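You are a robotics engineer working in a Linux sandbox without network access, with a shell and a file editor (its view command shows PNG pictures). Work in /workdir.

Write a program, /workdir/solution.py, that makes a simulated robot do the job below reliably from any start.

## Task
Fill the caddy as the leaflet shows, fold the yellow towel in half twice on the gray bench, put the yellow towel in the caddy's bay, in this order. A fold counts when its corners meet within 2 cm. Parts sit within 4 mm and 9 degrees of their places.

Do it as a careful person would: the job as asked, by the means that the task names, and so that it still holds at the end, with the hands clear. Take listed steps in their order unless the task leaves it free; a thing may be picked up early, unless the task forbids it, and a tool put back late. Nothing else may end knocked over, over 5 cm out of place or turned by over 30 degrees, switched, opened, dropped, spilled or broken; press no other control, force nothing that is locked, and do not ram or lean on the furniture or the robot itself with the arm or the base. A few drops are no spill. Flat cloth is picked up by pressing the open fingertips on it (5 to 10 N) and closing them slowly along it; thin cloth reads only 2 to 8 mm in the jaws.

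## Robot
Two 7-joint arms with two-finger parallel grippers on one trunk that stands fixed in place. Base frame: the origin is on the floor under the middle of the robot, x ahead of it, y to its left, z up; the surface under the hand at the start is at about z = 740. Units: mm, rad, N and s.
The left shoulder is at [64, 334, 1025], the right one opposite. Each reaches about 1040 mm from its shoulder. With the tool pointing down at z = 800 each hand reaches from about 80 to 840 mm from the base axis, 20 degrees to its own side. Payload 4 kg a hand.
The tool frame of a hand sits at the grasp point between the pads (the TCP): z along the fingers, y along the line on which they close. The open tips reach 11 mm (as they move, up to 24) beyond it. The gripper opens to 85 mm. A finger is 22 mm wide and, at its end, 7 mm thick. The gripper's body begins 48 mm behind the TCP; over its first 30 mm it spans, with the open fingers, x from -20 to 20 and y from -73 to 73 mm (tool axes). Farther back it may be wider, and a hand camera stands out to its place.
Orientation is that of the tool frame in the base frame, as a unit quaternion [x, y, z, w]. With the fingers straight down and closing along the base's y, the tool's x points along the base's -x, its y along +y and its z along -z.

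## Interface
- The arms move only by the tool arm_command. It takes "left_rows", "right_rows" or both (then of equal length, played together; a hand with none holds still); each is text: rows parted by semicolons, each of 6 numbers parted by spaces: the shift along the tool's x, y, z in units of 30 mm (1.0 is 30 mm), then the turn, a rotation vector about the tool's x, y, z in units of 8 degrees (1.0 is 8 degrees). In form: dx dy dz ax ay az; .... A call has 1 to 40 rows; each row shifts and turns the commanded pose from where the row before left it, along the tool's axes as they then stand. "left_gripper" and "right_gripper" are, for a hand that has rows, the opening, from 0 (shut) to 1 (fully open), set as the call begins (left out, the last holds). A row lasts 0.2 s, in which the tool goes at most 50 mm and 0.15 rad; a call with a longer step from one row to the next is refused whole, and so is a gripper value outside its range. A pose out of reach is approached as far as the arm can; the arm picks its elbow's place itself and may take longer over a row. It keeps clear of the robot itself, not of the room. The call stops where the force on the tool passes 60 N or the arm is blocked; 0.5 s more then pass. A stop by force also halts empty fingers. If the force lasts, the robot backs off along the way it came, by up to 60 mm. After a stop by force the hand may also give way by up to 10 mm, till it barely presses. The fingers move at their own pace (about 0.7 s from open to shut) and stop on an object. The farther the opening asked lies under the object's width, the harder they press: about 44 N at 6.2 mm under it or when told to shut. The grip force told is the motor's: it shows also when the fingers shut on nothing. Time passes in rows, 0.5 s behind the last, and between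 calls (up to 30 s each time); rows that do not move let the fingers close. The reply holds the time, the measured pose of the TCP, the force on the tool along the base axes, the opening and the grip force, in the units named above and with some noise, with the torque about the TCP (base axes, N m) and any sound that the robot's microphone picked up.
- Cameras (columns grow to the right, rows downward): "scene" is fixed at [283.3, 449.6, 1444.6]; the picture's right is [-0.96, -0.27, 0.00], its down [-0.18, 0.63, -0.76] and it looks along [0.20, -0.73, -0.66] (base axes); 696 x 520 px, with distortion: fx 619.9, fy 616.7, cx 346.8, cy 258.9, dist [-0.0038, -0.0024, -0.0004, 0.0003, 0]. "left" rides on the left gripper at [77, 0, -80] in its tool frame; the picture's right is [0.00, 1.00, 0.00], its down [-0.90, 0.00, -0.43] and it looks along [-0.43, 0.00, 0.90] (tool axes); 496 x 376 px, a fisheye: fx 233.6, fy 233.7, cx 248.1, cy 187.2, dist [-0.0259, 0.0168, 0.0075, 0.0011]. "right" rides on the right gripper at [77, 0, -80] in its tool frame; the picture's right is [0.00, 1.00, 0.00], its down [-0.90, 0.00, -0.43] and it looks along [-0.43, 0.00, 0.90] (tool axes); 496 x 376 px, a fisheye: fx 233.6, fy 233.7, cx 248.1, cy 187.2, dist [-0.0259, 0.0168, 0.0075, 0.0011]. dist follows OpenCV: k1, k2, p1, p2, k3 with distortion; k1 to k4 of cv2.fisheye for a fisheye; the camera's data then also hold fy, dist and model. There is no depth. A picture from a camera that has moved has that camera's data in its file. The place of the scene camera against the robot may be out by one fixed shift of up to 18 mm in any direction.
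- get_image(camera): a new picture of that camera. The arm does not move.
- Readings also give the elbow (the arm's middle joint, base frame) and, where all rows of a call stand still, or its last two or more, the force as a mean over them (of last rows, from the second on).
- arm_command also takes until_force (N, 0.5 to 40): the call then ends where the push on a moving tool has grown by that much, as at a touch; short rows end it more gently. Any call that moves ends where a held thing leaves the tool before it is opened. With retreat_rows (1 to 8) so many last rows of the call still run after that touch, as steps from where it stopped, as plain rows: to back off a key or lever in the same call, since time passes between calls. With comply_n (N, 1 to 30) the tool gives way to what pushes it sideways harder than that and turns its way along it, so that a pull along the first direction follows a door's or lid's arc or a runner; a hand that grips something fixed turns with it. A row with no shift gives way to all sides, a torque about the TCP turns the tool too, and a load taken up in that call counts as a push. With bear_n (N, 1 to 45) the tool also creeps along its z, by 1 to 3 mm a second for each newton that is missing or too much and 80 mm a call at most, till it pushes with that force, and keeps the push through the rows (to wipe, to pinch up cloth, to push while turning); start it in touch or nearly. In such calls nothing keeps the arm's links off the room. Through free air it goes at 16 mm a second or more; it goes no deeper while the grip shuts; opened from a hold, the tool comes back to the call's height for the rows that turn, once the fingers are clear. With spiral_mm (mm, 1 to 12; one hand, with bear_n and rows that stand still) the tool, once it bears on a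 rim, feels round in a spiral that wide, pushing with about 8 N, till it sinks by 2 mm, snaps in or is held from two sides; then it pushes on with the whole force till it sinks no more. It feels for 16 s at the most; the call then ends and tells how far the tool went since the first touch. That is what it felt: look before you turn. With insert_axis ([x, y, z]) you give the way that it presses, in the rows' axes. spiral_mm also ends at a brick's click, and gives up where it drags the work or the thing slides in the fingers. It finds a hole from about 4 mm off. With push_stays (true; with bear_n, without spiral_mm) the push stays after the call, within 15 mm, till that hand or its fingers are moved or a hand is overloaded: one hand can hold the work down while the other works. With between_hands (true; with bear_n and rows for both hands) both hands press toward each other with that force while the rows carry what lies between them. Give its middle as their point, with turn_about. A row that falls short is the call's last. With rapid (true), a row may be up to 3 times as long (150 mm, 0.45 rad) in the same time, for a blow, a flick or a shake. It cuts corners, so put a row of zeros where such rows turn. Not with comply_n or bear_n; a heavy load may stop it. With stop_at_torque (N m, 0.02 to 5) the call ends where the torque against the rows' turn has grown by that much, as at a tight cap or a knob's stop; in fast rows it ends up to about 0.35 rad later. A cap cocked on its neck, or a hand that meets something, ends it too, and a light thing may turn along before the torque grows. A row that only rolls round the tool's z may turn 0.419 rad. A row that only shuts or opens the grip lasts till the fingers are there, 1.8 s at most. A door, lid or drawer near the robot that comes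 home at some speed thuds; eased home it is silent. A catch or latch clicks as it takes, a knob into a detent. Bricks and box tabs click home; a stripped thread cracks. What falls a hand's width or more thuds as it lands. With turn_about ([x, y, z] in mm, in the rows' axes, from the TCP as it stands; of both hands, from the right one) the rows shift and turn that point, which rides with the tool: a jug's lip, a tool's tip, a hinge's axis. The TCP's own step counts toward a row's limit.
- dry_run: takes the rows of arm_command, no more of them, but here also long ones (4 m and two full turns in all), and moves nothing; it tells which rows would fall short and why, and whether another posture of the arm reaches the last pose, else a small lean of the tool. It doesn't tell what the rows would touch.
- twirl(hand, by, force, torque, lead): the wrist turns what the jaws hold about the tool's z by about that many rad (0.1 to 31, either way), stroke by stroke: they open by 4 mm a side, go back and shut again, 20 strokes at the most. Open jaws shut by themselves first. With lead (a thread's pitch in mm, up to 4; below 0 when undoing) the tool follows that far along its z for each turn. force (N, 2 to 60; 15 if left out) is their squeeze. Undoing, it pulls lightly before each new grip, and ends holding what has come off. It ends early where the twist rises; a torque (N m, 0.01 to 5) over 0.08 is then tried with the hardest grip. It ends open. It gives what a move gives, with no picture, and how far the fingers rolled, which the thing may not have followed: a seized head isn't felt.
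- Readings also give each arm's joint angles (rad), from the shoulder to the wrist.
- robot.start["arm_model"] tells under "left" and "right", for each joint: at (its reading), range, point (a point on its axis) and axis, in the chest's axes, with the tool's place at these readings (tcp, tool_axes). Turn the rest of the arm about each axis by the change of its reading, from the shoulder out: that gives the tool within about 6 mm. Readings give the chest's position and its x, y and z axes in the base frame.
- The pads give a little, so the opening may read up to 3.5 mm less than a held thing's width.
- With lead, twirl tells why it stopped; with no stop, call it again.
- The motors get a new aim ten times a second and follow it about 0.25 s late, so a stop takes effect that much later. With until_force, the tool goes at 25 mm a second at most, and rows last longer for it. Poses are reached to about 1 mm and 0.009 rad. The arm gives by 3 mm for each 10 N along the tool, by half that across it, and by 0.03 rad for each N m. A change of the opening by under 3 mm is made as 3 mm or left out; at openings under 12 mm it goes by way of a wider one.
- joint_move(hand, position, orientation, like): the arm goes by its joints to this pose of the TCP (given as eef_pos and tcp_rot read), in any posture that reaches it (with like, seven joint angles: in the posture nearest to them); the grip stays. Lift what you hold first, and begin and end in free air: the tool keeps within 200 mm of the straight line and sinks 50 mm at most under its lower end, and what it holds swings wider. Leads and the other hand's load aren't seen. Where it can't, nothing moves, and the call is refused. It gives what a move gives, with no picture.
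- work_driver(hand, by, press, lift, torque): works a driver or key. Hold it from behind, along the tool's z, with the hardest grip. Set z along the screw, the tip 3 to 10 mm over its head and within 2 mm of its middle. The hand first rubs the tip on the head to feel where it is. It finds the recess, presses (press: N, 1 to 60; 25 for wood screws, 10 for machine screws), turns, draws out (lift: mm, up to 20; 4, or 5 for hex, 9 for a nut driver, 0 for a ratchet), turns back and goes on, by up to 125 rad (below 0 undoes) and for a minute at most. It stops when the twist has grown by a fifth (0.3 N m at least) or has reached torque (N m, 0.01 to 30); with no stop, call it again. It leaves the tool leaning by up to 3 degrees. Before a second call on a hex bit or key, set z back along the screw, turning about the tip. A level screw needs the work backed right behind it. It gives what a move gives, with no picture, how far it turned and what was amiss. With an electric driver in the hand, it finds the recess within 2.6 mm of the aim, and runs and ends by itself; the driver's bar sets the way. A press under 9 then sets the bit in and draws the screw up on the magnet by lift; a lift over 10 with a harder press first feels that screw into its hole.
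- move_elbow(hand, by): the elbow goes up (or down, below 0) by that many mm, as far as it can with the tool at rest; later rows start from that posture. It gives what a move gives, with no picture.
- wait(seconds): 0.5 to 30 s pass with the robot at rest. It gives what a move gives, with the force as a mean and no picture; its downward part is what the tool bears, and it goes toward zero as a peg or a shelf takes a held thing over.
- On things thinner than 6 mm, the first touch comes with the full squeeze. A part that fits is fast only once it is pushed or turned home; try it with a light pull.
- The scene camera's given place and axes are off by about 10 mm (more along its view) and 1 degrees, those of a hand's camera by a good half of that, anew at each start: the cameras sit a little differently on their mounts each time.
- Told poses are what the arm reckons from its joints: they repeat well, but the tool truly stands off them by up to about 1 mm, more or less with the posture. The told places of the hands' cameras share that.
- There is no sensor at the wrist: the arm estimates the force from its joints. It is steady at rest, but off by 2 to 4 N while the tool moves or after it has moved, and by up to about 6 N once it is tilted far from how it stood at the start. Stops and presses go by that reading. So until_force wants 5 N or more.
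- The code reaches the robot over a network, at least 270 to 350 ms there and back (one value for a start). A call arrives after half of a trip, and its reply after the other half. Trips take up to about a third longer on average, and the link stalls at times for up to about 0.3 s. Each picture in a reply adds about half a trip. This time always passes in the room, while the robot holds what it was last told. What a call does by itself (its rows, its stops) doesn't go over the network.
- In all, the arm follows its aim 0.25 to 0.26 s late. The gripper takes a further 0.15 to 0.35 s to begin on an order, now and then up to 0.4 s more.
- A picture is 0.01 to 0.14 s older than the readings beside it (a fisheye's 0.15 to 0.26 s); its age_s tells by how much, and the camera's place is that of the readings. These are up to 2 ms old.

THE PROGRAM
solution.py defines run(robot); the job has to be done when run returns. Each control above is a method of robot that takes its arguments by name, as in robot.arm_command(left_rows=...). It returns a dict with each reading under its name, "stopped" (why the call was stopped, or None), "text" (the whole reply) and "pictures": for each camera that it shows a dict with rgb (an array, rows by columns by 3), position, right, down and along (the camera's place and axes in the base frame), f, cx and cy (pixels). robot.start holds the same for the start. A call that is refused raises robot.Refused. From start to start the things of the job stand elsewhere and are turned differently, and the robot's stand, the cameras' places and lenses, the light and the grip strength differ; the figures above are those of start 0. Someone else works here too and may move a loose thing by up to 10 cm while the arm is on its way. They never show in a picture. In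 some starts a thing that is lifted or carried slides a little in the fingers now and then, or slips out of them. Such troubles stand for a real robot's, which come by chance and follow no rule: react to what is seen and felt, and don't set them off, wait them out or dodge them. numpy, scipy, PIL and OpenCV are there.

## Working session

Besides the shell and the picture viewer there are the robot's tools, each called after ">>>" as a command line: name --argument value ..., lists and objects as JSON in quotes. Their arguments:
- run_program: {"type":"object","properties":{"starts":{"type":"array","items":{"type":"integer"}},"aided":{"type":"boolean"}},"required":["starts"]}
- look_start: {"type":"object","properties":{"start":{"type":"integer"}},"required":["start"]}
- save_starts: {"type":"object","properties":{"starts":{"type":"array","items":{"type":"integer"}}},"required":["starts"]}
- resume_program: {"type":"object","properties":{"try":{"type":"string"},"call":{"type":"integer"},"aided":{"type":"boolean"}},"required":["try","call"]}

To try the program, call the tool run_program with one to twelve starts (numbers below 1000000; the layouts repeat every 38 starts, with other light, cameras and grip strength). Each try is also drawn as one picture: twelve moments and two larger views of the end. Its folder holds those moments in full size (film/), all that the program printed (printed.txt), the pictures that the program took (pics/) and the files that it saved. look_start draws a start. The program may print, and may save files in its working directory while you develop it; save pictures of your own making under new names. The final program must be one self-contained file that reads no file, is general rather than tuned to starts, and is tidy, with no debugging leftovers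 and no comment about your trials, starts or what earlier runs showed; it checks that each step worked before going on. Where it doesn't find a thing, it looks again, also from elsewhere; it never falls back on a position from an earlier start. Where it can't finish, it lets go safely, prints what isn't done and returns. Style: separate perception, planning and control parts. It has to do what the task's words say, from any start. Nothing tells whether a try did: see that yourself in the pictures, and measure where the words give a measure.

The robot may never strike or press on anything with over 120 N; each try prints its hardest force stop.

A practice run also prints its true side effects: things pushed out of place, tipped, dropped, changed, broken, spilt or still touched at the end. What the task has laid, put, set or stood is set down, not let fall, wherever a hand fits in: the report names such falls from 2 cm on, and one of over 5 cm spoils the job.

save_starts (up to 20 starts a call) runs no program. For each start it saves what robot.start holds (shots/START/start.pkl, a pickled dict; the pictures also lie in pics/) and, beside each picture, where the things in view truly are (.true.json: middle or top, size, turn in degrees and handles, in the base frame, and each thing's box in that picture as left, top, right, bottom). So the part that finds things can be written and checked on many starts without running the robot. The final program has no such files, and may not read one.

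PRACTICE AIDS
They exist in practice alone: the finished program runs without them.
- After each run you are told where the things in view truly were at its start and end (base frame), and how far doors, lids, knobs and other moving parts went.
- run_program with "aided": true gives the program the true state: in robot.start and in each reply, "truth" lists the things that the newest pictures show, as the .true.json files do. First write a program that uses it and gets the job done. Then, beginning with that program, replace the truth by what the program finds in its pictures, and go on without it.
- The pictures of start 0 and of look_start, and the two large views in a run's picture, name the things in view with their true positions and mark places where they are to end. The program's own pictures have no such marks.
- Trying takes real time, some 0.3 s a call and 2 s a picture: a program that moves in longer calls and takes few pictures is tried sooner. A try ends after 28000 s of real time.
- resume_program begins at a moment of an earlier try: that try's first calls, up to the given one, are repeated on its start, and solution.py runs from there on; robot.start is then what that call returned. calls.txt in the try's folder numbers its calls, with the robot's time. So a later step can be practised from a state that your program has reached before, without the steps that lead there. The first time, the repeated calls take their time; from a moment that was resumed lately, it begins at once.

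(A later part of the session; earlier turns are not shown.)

```bash
cd /workdir; cat src/15_models.py src/40_arm.py src/32_room.py
```

```text
# ============================================================================
# Models: the shapes of the things and of the hand
# ============================================================================

BENCH_Z = 740.0
BENCH_SIZE = (780.0, 1380.0)
WALL_TOP = 1500.0
SAFE_Z = 1040.0                # at this height a hand may swing freely
HANDY_PLACE = vec(520, -500)   # where the right hand works most freely

# The caddy's frame stands on the bench in its middle; x points from the insert to the bay.
CADDY_HALF = (156.0, 106.0)
WALL = 6.0
RIM_Z, INSERT_Z, FLOOR_Z = BENCH_Z + 30, BENCH_Z + 20.5, BENCH_Z + 6
INSERT_END = -40.0
BAY_MIDDLE = vec(55, 0, 0)

# The drying board's frame stands on the bench in its middle; x points to the rack of ribs.
BOARD_HALF = (165.0, 80.0)
BOARD_Z, RACK_Z = BENCH_Z + 9, BENCH_Z + 29
RACK = (38.0, 158.0, -50.0, 50.0)
BRUSH_BLOCK = (-150.0, -120.0, 25.0, 55.0)

# The leaflet's frame stands on the bench under its middle; x points away from the reader.
LEAFLET_HALF = (97.0, 210.0)
LEAFLET_HEIGHT = 265.0

TOWEL = (317.0, 294.0)

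SIDES = {"left": 1, "right": -1}
BLADE_LENGTH = 80.0
FULL_OPENING = 85.0
CAMERA_AT = vec(77, 0, -80)
CAMERA_AIM = unit(vec(-0.3, 0, 0.95))  # a line of sight well clear of the fingers


def turned(*profile):
    """Vertices of a round convex piece from (radius, height) pairs."""
    angles = np.linspace(0, 2 * np.pi, 24, endpoint=False)
    return np.vstack([np.c_[r * np.cos(angles), r * np.sin(angles), np.full(24, z)] for r, z in profile])


def box_corners(x0, x1, y0, y1, z0, z1):
    return np.array(list(itertools.product((x0, x1), (y0, y1), (z0, z1))), float)


def rib_blade():
    outline = ((-40, 0), (-40, 21), (-28, 39), (-19, 48.5), (-11, 50.5), (28, 54.5), (34, 53.7),
               (38, 51), (40, 46), (40, 21), (40, 0))
    return np.array([(x, y, z) for y, z in outline for x in (-3, 3)], float)


@dataclass(frozen=True, eq=False)
class Part:
    """A part of the kit. Its frame stands in the middle of its foot, turned like the caddy's."""
    name: str
    pieces: tuple      # convex pieces as (vertices, colour)
    hole: tuple        # x, y and the half sizes of its hole in the caddy's frame
    turns: int         # how many ways round it fits its hole; 0 if it is round
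    holds: tuple       # heights at which the pads may hold it, and its width there; the best first
    lying: float       # tilt of its axis when it lies on its side
    stand: tuple = ()  # x, y of its stand on the drying board

    @property
    def vertices(self):
        return np.vstack([vertices for vertices, _ in self.pieces])

    @property
    def height(self):
        return float(self.vertices[:, 2].max())

    @property
    def middle(self):
        return vec(0, 0, self.height / 2)

    @property
    def mark(self):
        """The colour by which it is best found."""
        return next(colour for _, colour in self.pieces if colour != "white")

    @property
    def is_blade(self):
        return self.turns == 1

    @property
    def is_slim(self):
        return self.holds[0][1] < 15

    @property
    def is_reversible(self):
        return len(self.pieces) == 1 and not self.turns

    def has_flats(self, height):
        return self.turns == 4 and height < self.pieces[0][0][:, 2].max()

    def shapes(self, pose):
        return [pose.apply(vertices) for vertices, _ in self.pieces]

    def askew(self):
        """Poses in its hole besides the upright one: a blade may ride on an end of its slot, a stick lean on the rim."""
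        if self.is_blade:
            return [Pose([0, -7 * side, 7.5], rot_x(-11 * side)) for side in (1, -1)]
        return [Pose(rot_z(turn) @ vec(-1, 0, 0.5), rot_z(turn) @ rot_y(7.8) @ rot_z(-turn))
                for turn in range(0, 360, 10) if self.is_slim]


def rib(colour, slot, stand):
    return Part(f"{colour} rib", ((rib_blade(), colour),), (slot, 50.2, 4, 41), 1, ((37, 6),), 90, (stand, 0))


def knob(colour):
    return (turned((7.5, 20), (7, 33)), colour), (turned((7, 33), (9.6, 41), (9.6, 48), (8, 52)), colour)


# The leaflet's steps, in its order.
KIT = (
    rib("red", -54.5, 55), rib("blue", -94.3, 141), rib("bamboo", -134.2, 98),
    Part("slip jar", ((turned((18, 0), (18, 40)), "white"), (turned((18.5, 40), (18.5, 50)), "blue")),
         (-64.6, -20.8, 19, 19), 0, ((34, 37), (41, 37), (15, 36)), 89.3),
    Part("texture roller", ((turned((9.8, 0), (9.8, 66)), "orange"),),
         (-59.7, -82.6, 11, 11), 0, ((44, 20), (54, 20), (33, 20)), 90),
    Part("round stamp", ((turned((13, 0), (13, 20)), "brown"), *knob("brown")),
         (-128.5, -16.7, 14, 14), 0, ((39, 20), (44, 20), (10, 26)), 96.9),
    Part("square stamp", ((box_corners(-11, 11, -11, 11, 0, 20), "black"), *knob("black")),
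         (-128.4, -79.6, 12, 12), 4, ((39, 20), (44, 20), (10, 22)), 92.9),
    Part("slip brush", ((turned((5, 0), (5, 103)), "bamboo"), (turned((5.4, 103), (5.4, 112)), "black"),
                        (turned((5, 112), (6, 120), (4, 131), (0.5, 140)), "white")),
         (-95.6, -52.7, 6, 6), 0, ((88, 11), (96, 11), (60, 11), (25, 11)), 89.5, (-135, 40)),
)


def fingertip_reach(opening):
    """How far the fingertips stand beyond the TCP."""
    return float(np.sqrt(57.15 ** 2 - (opening / 2 - 5.5) ** 2) - 32.8)


def hand_boxes(opening):
    """The hand as boxes (x0, x1, y0, y1, z0, z1) in the tool frame; the two pads come first."""
    gap, tip = opening / 2, fingertip_reach(opening)
    finger = [(-11, 11, gap, gap + 7, tip - 38, tip),
              (-7.5, 7.5, gap + 7, gap + 13.5, tip - 38, tip - 6),
              (-19, 19, gap, gap + 34, tip - 54, tip - 38),
              (-19, 19, min(gap, 22), min(gap + 54, 73), -100, tip - 54)]
    boxes = [box for x0, x1, y0, y1, z0, z1 in finger
             for box in ((x0, x1, y0, y1, z0, z1), (x0, x1, -y1, -y0, z0, z1))]
    return np.array(boxes + [(-19, 19, -45, 45, -100, -48), (-58, -30, -19, 19, -120, -80),
                             (35, 98, -17, 17, -125, -84), (30, 80, -48, 48, -175, -136),
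                             (-36, 36, -38, 38, -260, -98), (-48, 48, -48, 48, -360, -260)], float)


# ============================================================================
# Control: the arms
# ============================================================================

class Trouble(Exception):
    """A step did not work out; the text says which and how."""


class Arm:
    """One arm, its gripper and its camera."""

    def __init__(self, rig, side):
        self.rig, self.side = rig, side
        start = rig.robot.start
        self.reach = Reach(start["arm_model"][side], np.array(start["chest position"], float))
        self.mount = np.zeros(6)
        self.aim = self.pose  # the pose that the motors were last sent to

    def _read(self, name):
        return self.rig.reading[f"{self.side}_{name}"]

    @property
    def pose(self):
        return Pose(self._read("eef_pos"), Rotation.from_quat(self._read("tcp_rot")).as_matrix())

    @property
    def joints(self):
        return np.array(self._read("joint angles"), float)

    @property
    def force(self):
        return np.array(self._read("wrist_force"), float)

    @property
    def width(self):
        return float(self._read("width"))

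    @property
    def grip_force(self):
        return float(self._read("finger_force"))

    def holds(self):
        return self.width > 1 and self.grip_force > 5

    def look(self):
        picture = self.rig.robot.get_image(camera=self.side)["pictures"][self.side]
        return View(picture, self.mount, self.pose, self.width)

    def move(self, *goals, **options):
        """Go through the poses in straight lines; tells why the motion stopped, or None."""
        return self.rig.move({self: goals}, **options)

    def shift(self, shift, **options):
        return self.move(self.aim.shifted(shift), **options)

    def hold_still(self, rows=1, opening=None, **options):
        return self.rig.play({self: [self.aim] * rows}, opening, 0, **options)

    def set_opening(self, opening):
        self.hold_still(1, opening)

    def go(self, goal, relief, opening=None, load=None):
        """Go to a pose over everything in the relief, with the points of a load in the tool frame."""
        self.raise_elbow()
        for by_joints in (False, True):
            if by_joints:
                self.move(next(overhead_poses(self.reach, self.pose), self.pose), opening=opening)
                self.regroup(next(overhead_poses(self.reach, goal), goal), goal)
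            path = route(self.reach, relief, self.aim, goal, self.joints, max(self.width, opening or 0), load,
                         -1.0 if by_joints else -0.03)
            if path:
                self.run(path, opening)
            if self.is_at(goal):
                return
        raise Trouble(f"the {self.side} arm cannot get to a pose")

    def raise_elbow(self):
        shoulder_angle = self.reach.posture([self.pose])[0][0, 1]
        sag = self.reach.shoulder[2] + self.reach.upper * np.cos(shoulder_angle) - self._read("elbow")[2]
        if sag > 30:
            self.rig.note(self.rig.robot.move_elbow(hand=self.side, by=float(min(sag, 400))))

    def run(self, path, opening=None):
        stopped = self.rig.play({self: path}, opening)
        if stopped:
            raise Trouble(f"the {self.side} arm was stopped on its way: {stopped}")

    def look_at(self, point, camera, relief, facing=None):
        """A view of a point from about a place, or None if the arm can't get one."""
        pose = vantage(self.reach, relief, point, camera, self.joints, facing)
        if pose is None:
            return None
        self.go(pose, relief)
        return self.look()

    def is_at(self, goal, slack=9.0):
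        return self.pose.is_near(goal, slack, 0.06)

    def regroup(self, goal, onward=None):
        """Go to a pose by the joints, ending in a posture that is untwisted there or at an onward pose."""
        onward = onward or goal
        like = self.reach.follow(between(onward, goal, 12), self.reach.posture([onward])[0][0])[1]
        try:
            self.rig.note(self.rig.robot.joint_move(
                hand=self.side, position=goal.p.tolist(), like=like.tolist(),
                orientation=Rotation.from_matrix(goal.R).as_quat().tolist()))
        except self.rig.robot.Refused as refusal:
            raise Trouble(f"the {self.side} arm cannot reach a pose: {refusal}")


def row_text(start, end):
    step = start.inverse() @ end
    return " ".join(f"{x:.5f}" for x in (*step.p / 30, *Rotation.from_matrix(step.R).as_rotvec(degrees=True) / 8))


class Rig:
    """The link to the robot: turns paths into rows and keeps the newest reading."""

    def __init__(self, robot):
        self.robot, self.reading = robot, robot.start
        self.left, self.right = Arm(self, "left"), Arm(self, "right")

    def other(self, arm):
        return self.left if arm is self.right else self.right

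    def note(self, reading):
        """Take in a reading. An aim that its arm has not reached is given up; a near one is nudged toward it."""
        self.reading = reading
        for arm in (self.left, self.right):
            near = arm.is_at(arm.aim, 3.0)
            arm.aim = between(arm.aim, arm.pose, 4)[0] if near else arm.pose

    def play(self, paths, opening=None, settle=1, **options):
        """Run dense paths of equal length, one pose a row; tells why the motion stopped, or None."""
        paths = {arm: path + path[-1:] * settle for arm, path in paths.items()}
        for first in range(0, len(next(iter(paths.values()))), 40):
            for arm, path in paths.items():
                poses = [path[first - 1] if first else arm.aim] + path[first:first + 40]
                options[f"{arm.side}_rows"] = ";".join(row_text(a, b) for a, b in zip(poses, poses[1:]))
                arm.aim = poses[-1]
                if opening is not None:
                    options[f"{arm.side}_gripper"] = float(np.clip(opening / FULL_OPENING, 0, 1))
            self.note(self.robot.arm_command(**options))
            if self.reading["stopped"]:
                return self.reading["stopped"]
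        return None

    def move(self, goals, step=45.0, opening=None, settle=1, **options):
        """Take one or both hands through their poses, in step with each other."""
        paths, poses = {arm: [] for arm in goals}, {arm: arm.aim for arm in goals}
        for stage in zip(*goals.values()):
            count = max(rows_needed(poses[arm], goal, step) for arm, goal in zip(goals, stage))
            for arm, goal in zip(goals, stage):
                paths[arm] += between(poses[arm], goal, count)
                poses[arm] = goal
        return self.play(paths, opening, settle, **options)


# ============================================================================
# Planning: room for the hand
# ============================================================================

def box_surface(box, spacing):
    axes = [np.linspace(low, high, int(np.ceil((high - low) / spacing)) + 1) for low, high in np.reshape(box, (3, 2))]
    points = np.stack(np.meshgrid(*axes, indexing="ij"), axis=-1)
    shell = np.ones(points.shape[:3], bool)
    shell[1:-1, 1:-1, 1:-1] = False
    return points[shell]


@lru_cache(maxsize=None)
def hand_points(opening):
    """Points on the fingers and on the rest of the hand, in the tool frame."""
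    boxes = hand_boxes(opening)
    return (np.vstack([box_surface(box, 6) for box in boxes[:4]]),
            np.vstack([box_surface(box, 12) for box in boxes[4:]]))


class Relief:
    """The heights of all things on the bench, widened by several margins. What stays above it is free."""

    MARGINS = (1.0, 4.0, 8.0, 14.0)

    def __init__(self, scene, without=None, extra=()):
        self.grid = Grid(0, 1300, -1200, 800, 2.0)
        top = np.full(self.grid.x.shape, BENCH_Z, np.float32)
        shapes = [*scene.furniture(), *scene.part_shapes(without), *extra]
        for shape in sorted(shapes, key=lambda shape: shape[:, 2].max()):
            fill_hull(top, ((shape[:, :2] - self.grid.origin) / 2)[:, ::-1], float(shape[:, 2].max()))
        walls = (self.grid.x > scene.bench[1] - 15) | (self.grid.y < scene.bench[2] + 15)
        self.tops = [np.where(walls, WALL_TOP, cv2.dilate(top, disc(margin / 2))) for margin in self.MARGINS]

    def cells(self, points):
        index = np.clip(np.round((points[..., :2] - self.grid.origin) / 2), 0, np.subtract(self.grid.x.shape, 1))
        return tuple(np.moveaxis(index.astype(int), -1, 0))

    def rise(self, poses, points):
        """For each margin and pose: how far points that ride on the pose must go up to be free."""
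        p, R = stacked(poses)
        placed = points @ R.transpose(0, 2, 1) + p[:, None]
        cells = self.cells(placed)
        return np.array([(top[cells] - placed[..., 2]).max(axis=1) for top in self.tops])

    def free_spots(self, scene, count=7):
        """Points of flat, bare tops with room round them, the handiest first; none on the towel's side."""
        inner = scene.on_bench(self.grid.points(BENCH_Z), 15) & (self.grid.y < scene.caddy.p[1] + CADDY_HALF[1])
        room = sum(2 * cv2.distanceTransform(np.uint8(inner & (self.tops[0] == level)), cv2.DIST_L2, 3)
                   for level in (BENCH_Z, BOARD_Z, FLOOR_Z))
        away = np.hypot(self.grid.x - HANDY_PLACE[0], self.grid.y - HANDY_PLACE[1])
        score = np.where(room > 45, np.minimum(room, 85) - 0.2 * away, -np.inf)
        for _ in range(count):
            cell = np.unravel_index(score.argmax(), score.shape)
            yield self.grid.place(*cell, self.tops[0][cell])
            score[np.hypot(self.grid.x - self.grid.x[cell], self.grid.y - self.grid.y[cell]) < 100] = -np.inf


def leg_over(reach, relief, start, goal, now, points):
    """Poses up, across and down to a goal that keep points of the tool frame over everything."""
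    height = min(start.p[2], goal.p[2])
    for _ in range(3):
        stops = [pose.at_height(max(pose.p[2], height)) for pose in (start, goal)]
        across = [stops[0]] + reach.way(stops[0], stops[1:], now, 20.0)[0]
        lifts = relief.rise(across, points)[-1] + 12
        if lifts.max() < 1:
            return [stop for stop, end in zip(stops, (start, goal)) if stop.p[2] > end.p[2] + 1] + [goal]
        height = max(pose.p[2] + lift for pose, lift in zip(across, lifts) if lift > 0)
    return None


def route(reach, relief, start, goal, now, opening, load=None, least_slack=-0.03):
    """A dense path to a goal that keeps the hand and its load over everything, or None if the arm has none."""
    points = np.vstack([*hand_points(round(opening)), *([] if load is None else [load])])
    middle = between(start, goal, 2)[0]
    inward = unit(at_height(reach.shoulder - middle.p, 0))
    neutral = hand_down(bearing(middle.R[:, 1]) + 90)
    best = (least_slack, None)
    for via in (None, Pose(middle.p, neutral), Pose(middle.p + 110 * inward, neutral), middle.shifted(-90 * inward)):
        ends = [start, goal] if via is None else [start, via.at_height(max(via.p[2], 900)), goal]
        legs = [leg_over(reach, relief, a, b, now, points) for a, b in zip(ends, ends[1:])]
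        if all(legs):
            path, slack = reach.way(start, sum(legs, []), now)
            if slack > 0.03:
                return path
            best = max(best, (slack, path), key=lambda entry: entry[0])
    return best[1]


def overhead_poses(reach, pose):
    """Poses in reach, high enough to swing the hand freely, over a pose or drawn in from it."""
    inward = unit(at_height(reach.shoulder - pose.p, 0))
    for pull in (0, 70, 140, 210, -80):
        high = pose.shifted(pull * inward).at_height(max(pose.p[2], SAFE_Z))
        if reach.ease([high]) > 0.1:
            yield high
```

```bash
cd /workdir; cat src/46_fold.py src/50_job.py src/90_dev.py
```

```text
# ============================================================================
# Control: folding the towel and stowing it
# ============================================================================

class Folder:
    """Opens the towel out, folds it and lays it in the bay; each step is chosen from a new look at it."""

    def __init__(self, rig, scene):
        self.rig, self.scene = rig, scene
        self.arms = self.left, self.right = rig.left, rig.right
        self.place = scene.caddy.apply(vec(40, 230, 0))  # where the towel is expected
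        self.sheet = TOWEL  # its length and width, the way round that it last lay flat
        self.flap = 0.0     # how much of its far end was turned back in laying it
        self.folds = 0
        self.openings = 0   # how often it has been opened out
        self.layings = 0    # how often it may still be laid anew before it is opened out again
        self.crease_inset = 14  # how far behind the last crease the leading finger sets down to pick it up

    @property
    def site(self):
        return Site(self.scene)

    def fold_and_stow(self):
        troubles = 0
        for _ in range(40):
            try:
                if troubles > 1:
                    troubles = 0
                    self.fetch()
                elif self.advance():
                    return
                troubles = 0
            except (Trouble, self.rig.robot.Refused) as trouble:
                print(f"towel: {trouble}")
                troubles += 1
                self.let_go()
        raise Trouble("the towel could not be folded and laid in the bay")

    def advance(self):
        """Look at the towel and take the step that it calls for; True once it lies folded in the bay."""
        self.rest(self.left)
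        if self.folds == 2:
            watch_caddy(self.right, self.scene)
        outline, caddy = self.look(self.place, (400, 330, 270)[self.folds], (3, 5, 11)[self.folds]), self.scene.caddy
        if self.folds == 2 and lies_in_bay(outline, caddy) and self.is_neat(outline.panel(caddy.yaw - 90), 2, 1.4):
            return True
        panel, hem = outline.panel(10), best_hem(outline, {arm.side: arm.reach for arm in self.arms})
        while self.folds and not self.is_neat(panel, self.folds):
            self.folds -= 1
        if caddy_gaps(outline.border, caddy).min() < 0:
            self.fetch()
        elif self.folds == 2:
            self.flatten_corners(panel)
            self.stow(panel)
        elif self.folds == 1:
            self.fold_strip(panel)
        elif self.is_neat(panel, 0):
            self.fold_sheet(panel)
        elif self.layings and outline.area > 0.58 * np.prod(TOWEL) and hem.flaw < 70:
            self.lay_anew(hem)
        else:
            self.open_out(outline)
        return False

    def is_neat(self, panel, folds, limit=1.0):
        return misfit(panel, self.sheet, folds, self.flap) < limit + 0.1 * max(self.openings - 2, 0)

    def clear_caddy(self):
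        """Take the towel away if it lies on the caddy or close by it."""
        if caddy_gaps(self.look(self.place, 380, 15).border, self.scene.caddy).min() < 20:
            self.fetch()

    # ---- the steps

    def fetch(self):
        """Take the towel from wherever it lies and draw it out on the site."""
        arm, site = self.right, self.site
        self.rest(self.left)
        self.folds = self.layings = 0
        outline = self.look(self.place, 380, 15)
        self.lift_heap(arm, outline, heap_tip(outline, self.scene))
        self.lay({arm: Hold(facing=70)}, trailing(site.at(75, 220), site.at(330, 60)), 40)
        self.place = site.at(200, 140)

    def open_out(self, outline):
        """Get two opposite corners in hand, then two neighbouring ones, and lay the towel flat by these."""
        site = self.site
        self.place = site.at(200, 170)
        self.openings += 1
        holds = self.pair(min(self.take_opposite_corners(outline) + 50, 385) / 2, -90)
        self.convey(holds, [Station(site.at(100, 170, 310))] + laying(Station(site.at(290, 200, 12)), 200)[6:])
        self.release([self.right], 40)
        triangle = self.look(site.at(130, 200), 270, 3, whole=False)
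        edge, half = pair_pinch(self.fingertips(self.left), triangle.farthest_along(195))
        holds = {self.left: Hold(half - 7, 90, 20), self.right: Hold(7 - half, 90)}
        self.pinch({self.right: holds[self.right]}, edge.moved(11, lean=2), FOLD_PINCH)
        self.lay_flat(holds, edge, 250)
        self.flap, self.layings = 0.0, 3

    def take_opposite_corners(self, outline):
        """Hang the towel from one hand and catch its lowest corner with the other, by turns; tells the last length."""
        tip, top = heap_tip(outline, self.scene), self.site.overhead
        holder = self.left if tip[1] > self.site.at(0, 170)[1] else self.right
        self.rest(self.rig.other(holder))
        self.lift_heap(holder, outline, tip)
        length = self.catch_lowest(self.rig.other(holder))
        for share in (0.75, 0.7, 0.68, 0.68):
            holder = self.hand_over(holder, length)
            length = self.catch_lowest(self.rig.other(holder))
            if length > share * np.hypot(*TOWEL):
                middle = top - length / 2 * UP
                self.convey({arm: level_hold(arm.side, length / 2 - 20) for arm in self.arms},
                            wheeling(middle, at_height(middle, 1120), (90 * SIDES[holder.side], 0)), 40)
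                return length
        raise Trouble("no two opposite corners were found")

    def lift_heap(self, arm, outline, tip):
        station, hold = tip_pinch(outline, tip, 28, 20)
        self.pinch({arm: hold}, station, FOLD_PINCH)
        self.convey({arm: Hold()}, [Station(station.point + 380 * UP)], 40)

    def catch_lowest(self, arm):
        """Grip the lowest tip of the towel that hangs from the other hand; tells how far below that hand it was."""
        holder, hold, top = self.rig.other(arm), level_hold(arm.side), self.site.overhead
        ahead, aside = heading(hold.facing + 180), heading(hold.facing + 90)
        for turn, depth, bite in ((0, 25, 5), (-25, 32, 11), (18, 36, 19)):
            self.convey({holder: level_hold(holder.side)}, [Station(top, turn * SIDES[holder.side])], 40, 4)
            views, stand = [], top - 170 * ahead
            for offset in (0, 85, -85):
                length = hanging_length(views[0], top) if views else 350
                station = Station(stand + offset * aside + (42 - length) * UP)
                arm.go(hold.pose(arm.reach, station), Relief(self.scene), FULL_OPENING)
                views.append(arm.look())
            tip = hanging_tip(views, top, bite)
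            if tip is None or tip[2] > top[2] - 190:
                continue
            way = tip + (stand - tip) @ ahead * ahead, tip - 65 * ahead, tip + depth * ahead
            level, before, there = (hold.pose(arm.reach, Station(point)) for point in way)
            arm.move(level, before, there, step=30)
            arm.set_opening(0)
            self.squeeze([arm])
            if self.has_cloth(arm):
                return distance(top, arm.pose.apply(FINGERTIPS))
            arm.move(before, opening=FULL_OPENING)
        raise Trouble("its lowest corner could not be caught")

    def hand_over(self, holder, length):
        """Bring the lower hand to the top, and let the towel hang from it alone; tells that hand."""
        sign, top, half = SIDES[holder.side], self.site.overhead, min(length / 2 - 25, 150)
        self.convey({arm: level_hold(arm.side, half) for arm in self.arms},
                    wheeling(top - length / 2 * UP, top + rot_x(-58 * sign) @ vec(0, sign * half, 0),
                             (90 * sign, -58 * sign)), 40)
        holder.set_opening(FULL_OPENING)
        holder.move(holder.aim.backed(55), settle=0)
        return self.rig.other(holder)

    def pair(self, half, right_facing=90):
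        return {self.left: Hold(half, 90), self.right: Hold(-half, right_facing)}

    def lay_anew(self, hem):
        """Take a spread towel by the ends of a side, hang it and lay it flat."""
        holds = {arm: hem.holds[arm.side] for arm in self.arms}
        self.flap, self.layings = HEM_INSET, self.layings - 1
        self.pinch(holds, hem.station, FOLD_PINCH)
        self.lay_flat(holds, hem.station, 228)

    def lay_flat(self, holds, start, length):
        """Hang the towel by the ends of a hem and lay it in the near right corner of the site."""
        self.convey(holds, turning(start, Station(self.site.at(100, 170, 335)), 0.3), 35, 0)
        half = self.tauten(max(TOWEL) - 12)
        holds = {arm: replace(hold, aside=SIDES[arm.side] * half) for arm, hold in holds.items()}
        self.place = self.site.at(180, 22 + half)
        self.lay(holds, laying(Station(self.site.at(302, 22 + half, 12), 0, -25), length, 25), 16)

    def tauten(self, span):
        """Draw the hands apart, to a span at most, until the cloth between them is taut; tells half their distance."""
        across = self.fingertips(self.left) - self.fingertips(self.right)
        shift = (span * unit(across) - across) / 2
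        self.rig.move({arm: [arm.aim.shifted(SIDES[arm.side] * shift)] for arm in self.arms}, 2, until_force=6)
        return distance(*map(self.fingertips, self.arms)) / 2 - 2

    def fold_sheet(self, panel):
        """Lift the towel by the middles of two sides, so that it hangs double, and lay it along the site."""
        self.sheet = sheet_size(panel)
        start, half = middle_pinch(panel)
        start = start.moved((self.sheet[0] - 2 - panel.lengths.mean()) / 2)
        holds = {self.left: Hold(half - 13, 90), self.right: Hold(13 - half, 90)}
        self.pinch(holds, start, FOLD_PINCH)
        self.lay_doubled(holds, start, Station(self.site.at(228, 68, 8), -62, -30), self.sheet[0] / 2 - 20)

    def fold_strip(self, panel):
        """Do the same with the halved towel, whose crease lies on the right.

        The left hand presses hard and not far from the right one, so that the lower layer buckles with the upper.
        """
        start, half = middle_pinch(panel)
        holds = {self.left: Hold(half - 44, 90, -7), self.right: Hold(9 - half, -90, -11)}
        self.pinch(holds, start, FOLD_PINCH, 17)
        self.lay_doubled(holds, start, Station(self.site.at(205, 115, 8), 0, -30), (self.sheet[1] - FOLD_PINCH) / 2)

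    def flatten_corners(self, panel):
        """Stroke over the four corners, which curl up where they were held, and keep them down for a while."""
        arm, corner = self.right, panel.corners[1]

        def over(inset, height):
            point = corner + inset * unit(panel.middle - corner) + height * UP
            return Hold(0, 90).pose(arm.reach, Station(point, panel.direction))

        arm.go(over(45, 60), Relief(self.scene), 0)
        arm.move(over(45, 12), over(9, 12), step=12, settle=0)
        self.press({arm: over(9, 8)}, 10)
        arm.hold_still(35, bear_n=10)
        arm.shift(70 * UP, step=20, settle=0)

    def stow(self, panel):
        """Pinch all layers by the last crease, draw the towel into the bay and smooth the pleat out again."""
        arm, sweep = self.right, 2 - WIDE_PINCH / 2
        lead = panel.lengths.mean() / 2 - self.crease_inset - WIDE_PINCH / 2 + sweep
        holds, start = {arm: Hold(0, 90)}, Station(panel.middle, panel.direction).moved(lead)
        self.pinch(holds, start.moved(-sweep), WIDE_PINCH, 10, sweep)
        stations = [start.moved(up=14)]
        if arm.width < EIGHT_LAYERS and self.crease_inset > 0:
            self.crease_inset = -4
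        else:
            self.place, stations = self.scene.caddy.apply(BAY_MIDDLE), stowing(start, self.scene.caddy, lead)
        self.unpleat(holds, stations)

    def unpleat(self, holds, stations):
        """Take the pinched towel through stations, and draw its pleat out flat with the leading fingertip."""
        arm, last = self.right, stations[-1]
        self.convey(holds, stations + [last.moved(lean=-15)], 13)
        self.press({arm: arm.aim.shifted(-16 * UP)}, 6)
        arm.hold_still(1, WIDE_PINCH, bear_n=6)
        self.rig.play({arm: between(arm.aim, arm.aim.shifted(35 * heading(last.direction)), 7)}, bear_n=6)
        arm.shift(80 * UP, step=20, settle=0)

    # ---- looking and handling

    def look(self, point, height, thickness, whole=True):
        """The towel's outline, seen from over a point and, if need be, from elsewhere too."""
        arm, views = self.right, []
        elsewhere = [self.site.at(200, 200), self.scene.caddy.p, self.site.at(100, 0), self.site.at(300, 100)]
        for _ in range(6):
            arm.go(overlook(arm.reach, at_height(point, BENCH_Z + height)), Relief(self.scene), FULL_OPENING)
            views.append(arm.look())
            outline = find_towel(views, self.scene, thickness)
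            if outline is None and elsewhere:
                point, height = elsewhere.pop(0), 400
            elif outline is not None and whole and len(outline.cut) and len(views) < 4:
                point = (outline.cut.mean(axis=0) + outline.middle) / 2
            elif outline is not None:
                self.place = outline.middle
                return outline
        raise Trouble("the towel was not found")

    def rest(self, arm):
        pose = rest_pose(arm.reach, self.site, arm.side)
        if not arm.is_at(pose):
            arm.go(pose, Relief(self.scene))

    @staticmethod
    def fingertips(arm):
        return at_height(arm.pose.apply(FINGERTIPS), BENCH_Z)

    @staticmethod
    def has_cloth(arm):
        return 0.3 < arm.width < 16

    def pinch(self, holds, station, opening, force=7, sweep=0.0):
        """Pinch the cloth at a station; a hand that misses it tries again with its fingers wider apart."""
        for arm in sorted(holds, key=lambda arm: arm is self.left):
            arm.go(holds[arm].pose(arm.reach, station.moved(up=75), opening), Relief(self.scene), opening)
        empty = list(holds)
        for width in np.maximum(opening, (0, 44, WIDE_PINCH)):
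            self.gather({arm: holds[arm].pressing(arm.reach, station, width) for arm in empty},
                        width, force, sweep * heading(station.direction))
            empty = [arm for arm in empty if not self.has_cloth(arm)]
            if not empty:
                self.rig.move({arm: [arm.aim.shifted(14 * UP)] for arm in holds}, settle=0)
                return
        self.release([arm for arm in self.arms if arm in holds or self.has_cloth(arm)], opening)
        raise Trouble("the fingers did not catch it")

    def gather(self, poses, opening, force, sweep):
        """Press the open fingertips on the cloth and close them along it, shifting by `sweep` meanwhile."""
        self.rig.move({arm: [pose.shifted(45 * UP)] for arm, pose in poses.items()}, 30, opening, 0)
        self.press(poses, force)
        rows = round(opening / 4.4) if sweep.any() else 1
        self.rig.play({arm: between(arm.aim, arm.aim.shifted(sweep), rows) for arm in poses}, 0, bear_n=force)
        for arm in poses:
            if arm.width > (5.5, 5.5, 10)[self.folds]:
                self.unjam(arm)
        self.squeeze(list(poses))

    def press(self, poses, force):
        """Lower hands toward poses until they touch, and on until they bear with a force."""
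        self.rig.move({arm: [pose] for arm, pose in poses.items()}, until_force=force + 3)
        self.rig.play({arm: [arm.aim] * 7 for arm in poses}, settle=0, bear_n=force)

    @staticmethod
    def unjam(arm):
        """Tip over a pleat that stands crosswise between the pads and holds them apart."""
        upright = arm.aim
        tipped = upright.turned(rot_vector(0.24 * upright.R[:, 0]), upright.apply(FINGERTIPS)).shifted(3 * UP)
        arm.move(tipped, opening=18)
        arm.set_opening(0)
        arm.move(upright, settle=0)

    def squeeze(self, arms):
        """Ease and shut the fingers again where the cloth has yielded and left them without force."""
        for _ in range(2):
            slack = {arm: [arm.aim] for arm in arms if arm.grip_force < 10}
            for opening in (4.5, 0) if slack else ():
                self.rig.play(slack, opening, 0)

    def convey(self, holds, stations, step=28.0, settle=1):
        """Take held cloth through stations."""
        paths = {arm: [hold.pose(arm.reach, station) for station in stations] for arm, hold in holds.items()}
        stopped = self.rig.move(paths, step, settle=settle)
        if stopped or not all(arm.is_at(path[-1]) for arm, path in paths.items()):
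            raise Trouble(f"the hands did not get it to its place: {stopped or 'out of reach'}")
        if not all(self.has_cloth(arm) for arm in holds):
            raise Trouble("it slipped from the fingers")

    def lay(self, holds, stations, opening):
        self.convey(holds, stations)
        self.release(list(holds), opening)

    def lay_doubled(self, holds, start, last, length):
        """Lift the cloth until it hangs double and so long, let it come to rest, and lay it up to the last station."""
        stations = laying(last, length, trail=25)
        self.folds, self.layings = self.folds + 1, 0
        self.place = at_height(last.moved(-length / 2).point, BENCH_Z)
        self.lay(holds, turning(start, stations[0], 0) + stations, 16)

    def release(self, arms, opening):
        """Open the fingers, draw them out of the cloth and rise."""
        self.rig.play({arm: [arm.aim] for arm in arms}, opening, 0)
        paths = {}
        for arm in arms:
            clear = arm.pose.backed(35).apply(FINGERTIPS)
            paths[arm] = [leaned(arm.reach, point, arm.pose.R, FINGERTIPS) for point in (clear, clear + 60 * UP)]
        self.rig.move(paths, 15, settle=0)

    def let_go(self):
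        """Open the fingers and withdraw, after laying on the site whatever hangs from them."""
        holder = next(filter(self.has_cloth, self.arms), None)
        for arm in self.arms:
            if arm is not holder and not arm.is_at(rest_pose(arm.reach, self.site, arm.side)):
                self.release([arm], 60)
                self.rest(arm)
        if holder:
            self.place = self.site.at(170, 150)
            height = np.clip(holder.pose.p[2] - BENCH_Z, 150, 330)
            self.lay({holder: Hold(facing=45)}, [Station(self.site.at(110, 170, height)),
                                                 Station(self.site.at(260, 130, 25))], 60)
# ============================================================================
# The job
# ============================================================================

def run(robot):
    rig = Rig(robot)
    undone = ["filling the caddy", "folding the towel and laying it in the bay"]
    try:
        scene, views = survey(rig)
        folder = Folder(rig, scene)
        folder.clear_caddy()
        find_parts(rig.right, scene, views)
        Packer(rig.right, scene).fill()
        undone.pop(0)
        folder.fold_and_stow()
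        undone.pop(0)
    except (Trouble, robot.Refused) as trouble:
        print(f"Not done: {' and '.join(undone)} ({trouble}).")
    withdraw(rig)
    if not undone:
        print("Done: the caddy is filled and the folded towel lies in its bay.")


def withdraw(rig):
    """Leave both hands empty and clear of everything."""
    for arm in (rig.left, rig.right):
        try:
            if arm.holds():
                arm.move(arm.pose.at_height(BENCH_Z), until_force=8)
                arm.set_opening(min(arm.width + 16, FULL_OPENING))
            rise_and_park(arm)
        except (Trouble, rig.robot.Refused) as trouble:
            print(f"The {arm.side} arm is not parked: {trouble}.")
import builtins, os, time, pickle, json
np.set_printoptions(precision=1, suppress=True, linewidth=170)
_log = open('log.txt', 'w')
def log(*a): builtins.print(*a, file=_log, flush=True)
try: START = int(os.getcwd().split('start')[-1])
except ValueError: START = -1
class Spy:
    """wraps the robot: logs calls, keeps truth"""
    def __init__(s, robot):
        s.r = robot; s.start = robot.start; s.Refused = robot.Refused; s.t0 = time.time(); s.n = 0
        s.truth = {}; s.rec = []; s.trace = []; s.last = robot.start; s.note(robot.start)
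    def note(s, r):
        for t in r.get('truth') or []: s.truth[t['name']] = t
    def __getattr__(s, name):
        f = getattr(s.r, name)
        def g(**kw):
            r = f(**kw); s.n += 1; s.note(r)
            if name == 'get_image':
                log(f"#{s.n} img {kw['camera']}")
                s.rec.append(dict(n=s.n, camera=kw['camera'], truth=r.get('truth'), reading={k: v for k, v in s.last.items() if k not in ('pictures', 'text', 'truth', 'arm_model')}))
                pickle.dump(s.rec, open('rec.pkl', 'wb'))
            elif name != 'dry_run':
                s.last = r
                if 'yellow towel' in s.truth: s.trace.append(dict(n=s.n, t=r['time'], C=np.array(s.truth['yellow towel']['own_corners'], float), **{h: (np.array(r[h + '_eef_pos']), np.array(r[h + '_tcp_rot']), r[h + '_width']) for h in ('left', 'right')})); pickle.dump(s.trace, open('trace.pkl', 'wb'))
                hs = [h for h in ('left', 'right') if h + '_rows' in kw or kw.get('hand') == h]
                opts = {k: (round(v, 2) if isinstance(v, float) else v) for k, v in kw.items() if 'rows' not in k and k not in ('position', 'orientation', 'like', 'hand')}
                if 'out of reach' in r['text'] or 'fell short' in r['text']: log('!! SHORT', [l[:160] for l in r['text'].split('\n') if 'reach' in l or 'short' in l][:1])
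                extra = [l for l in r['text'].split('\n') if l and l.split(':')[0] not in r and not l.startswith('truth')]
                log(f"  #{s.n} {name[:5]} t{r['time']} r{time.time()-s.t0:.0f}", *[f"{h[0]}{np.array(r[h+'_eef_pos'])} F{np.array(r[h+'_wrist_force'])} w{r[h+'_width']}/{r[h+'_finger_force']:.0f} q{np.array(r[h+'_joint angles'])[2:]}" for h in hs], opts or '', (r['stopped'] or '')[:75], *extra)
            return r
        return g
    def at(s, name):
        t = s.truth[name]; return np.array(t.get('centre', t.get('top')), float)
def for_cam(c, R): return Pose(np.array(c, float) - R @ CAMERA_AT, R)
def wrapm(cls, name, after):
    f = getattr(cls, name)
    def g(self, *a, **k):
        r = f(self, *a, **k); after(self, r, *a, **k); return r
    setattr(cls, name, g)
```

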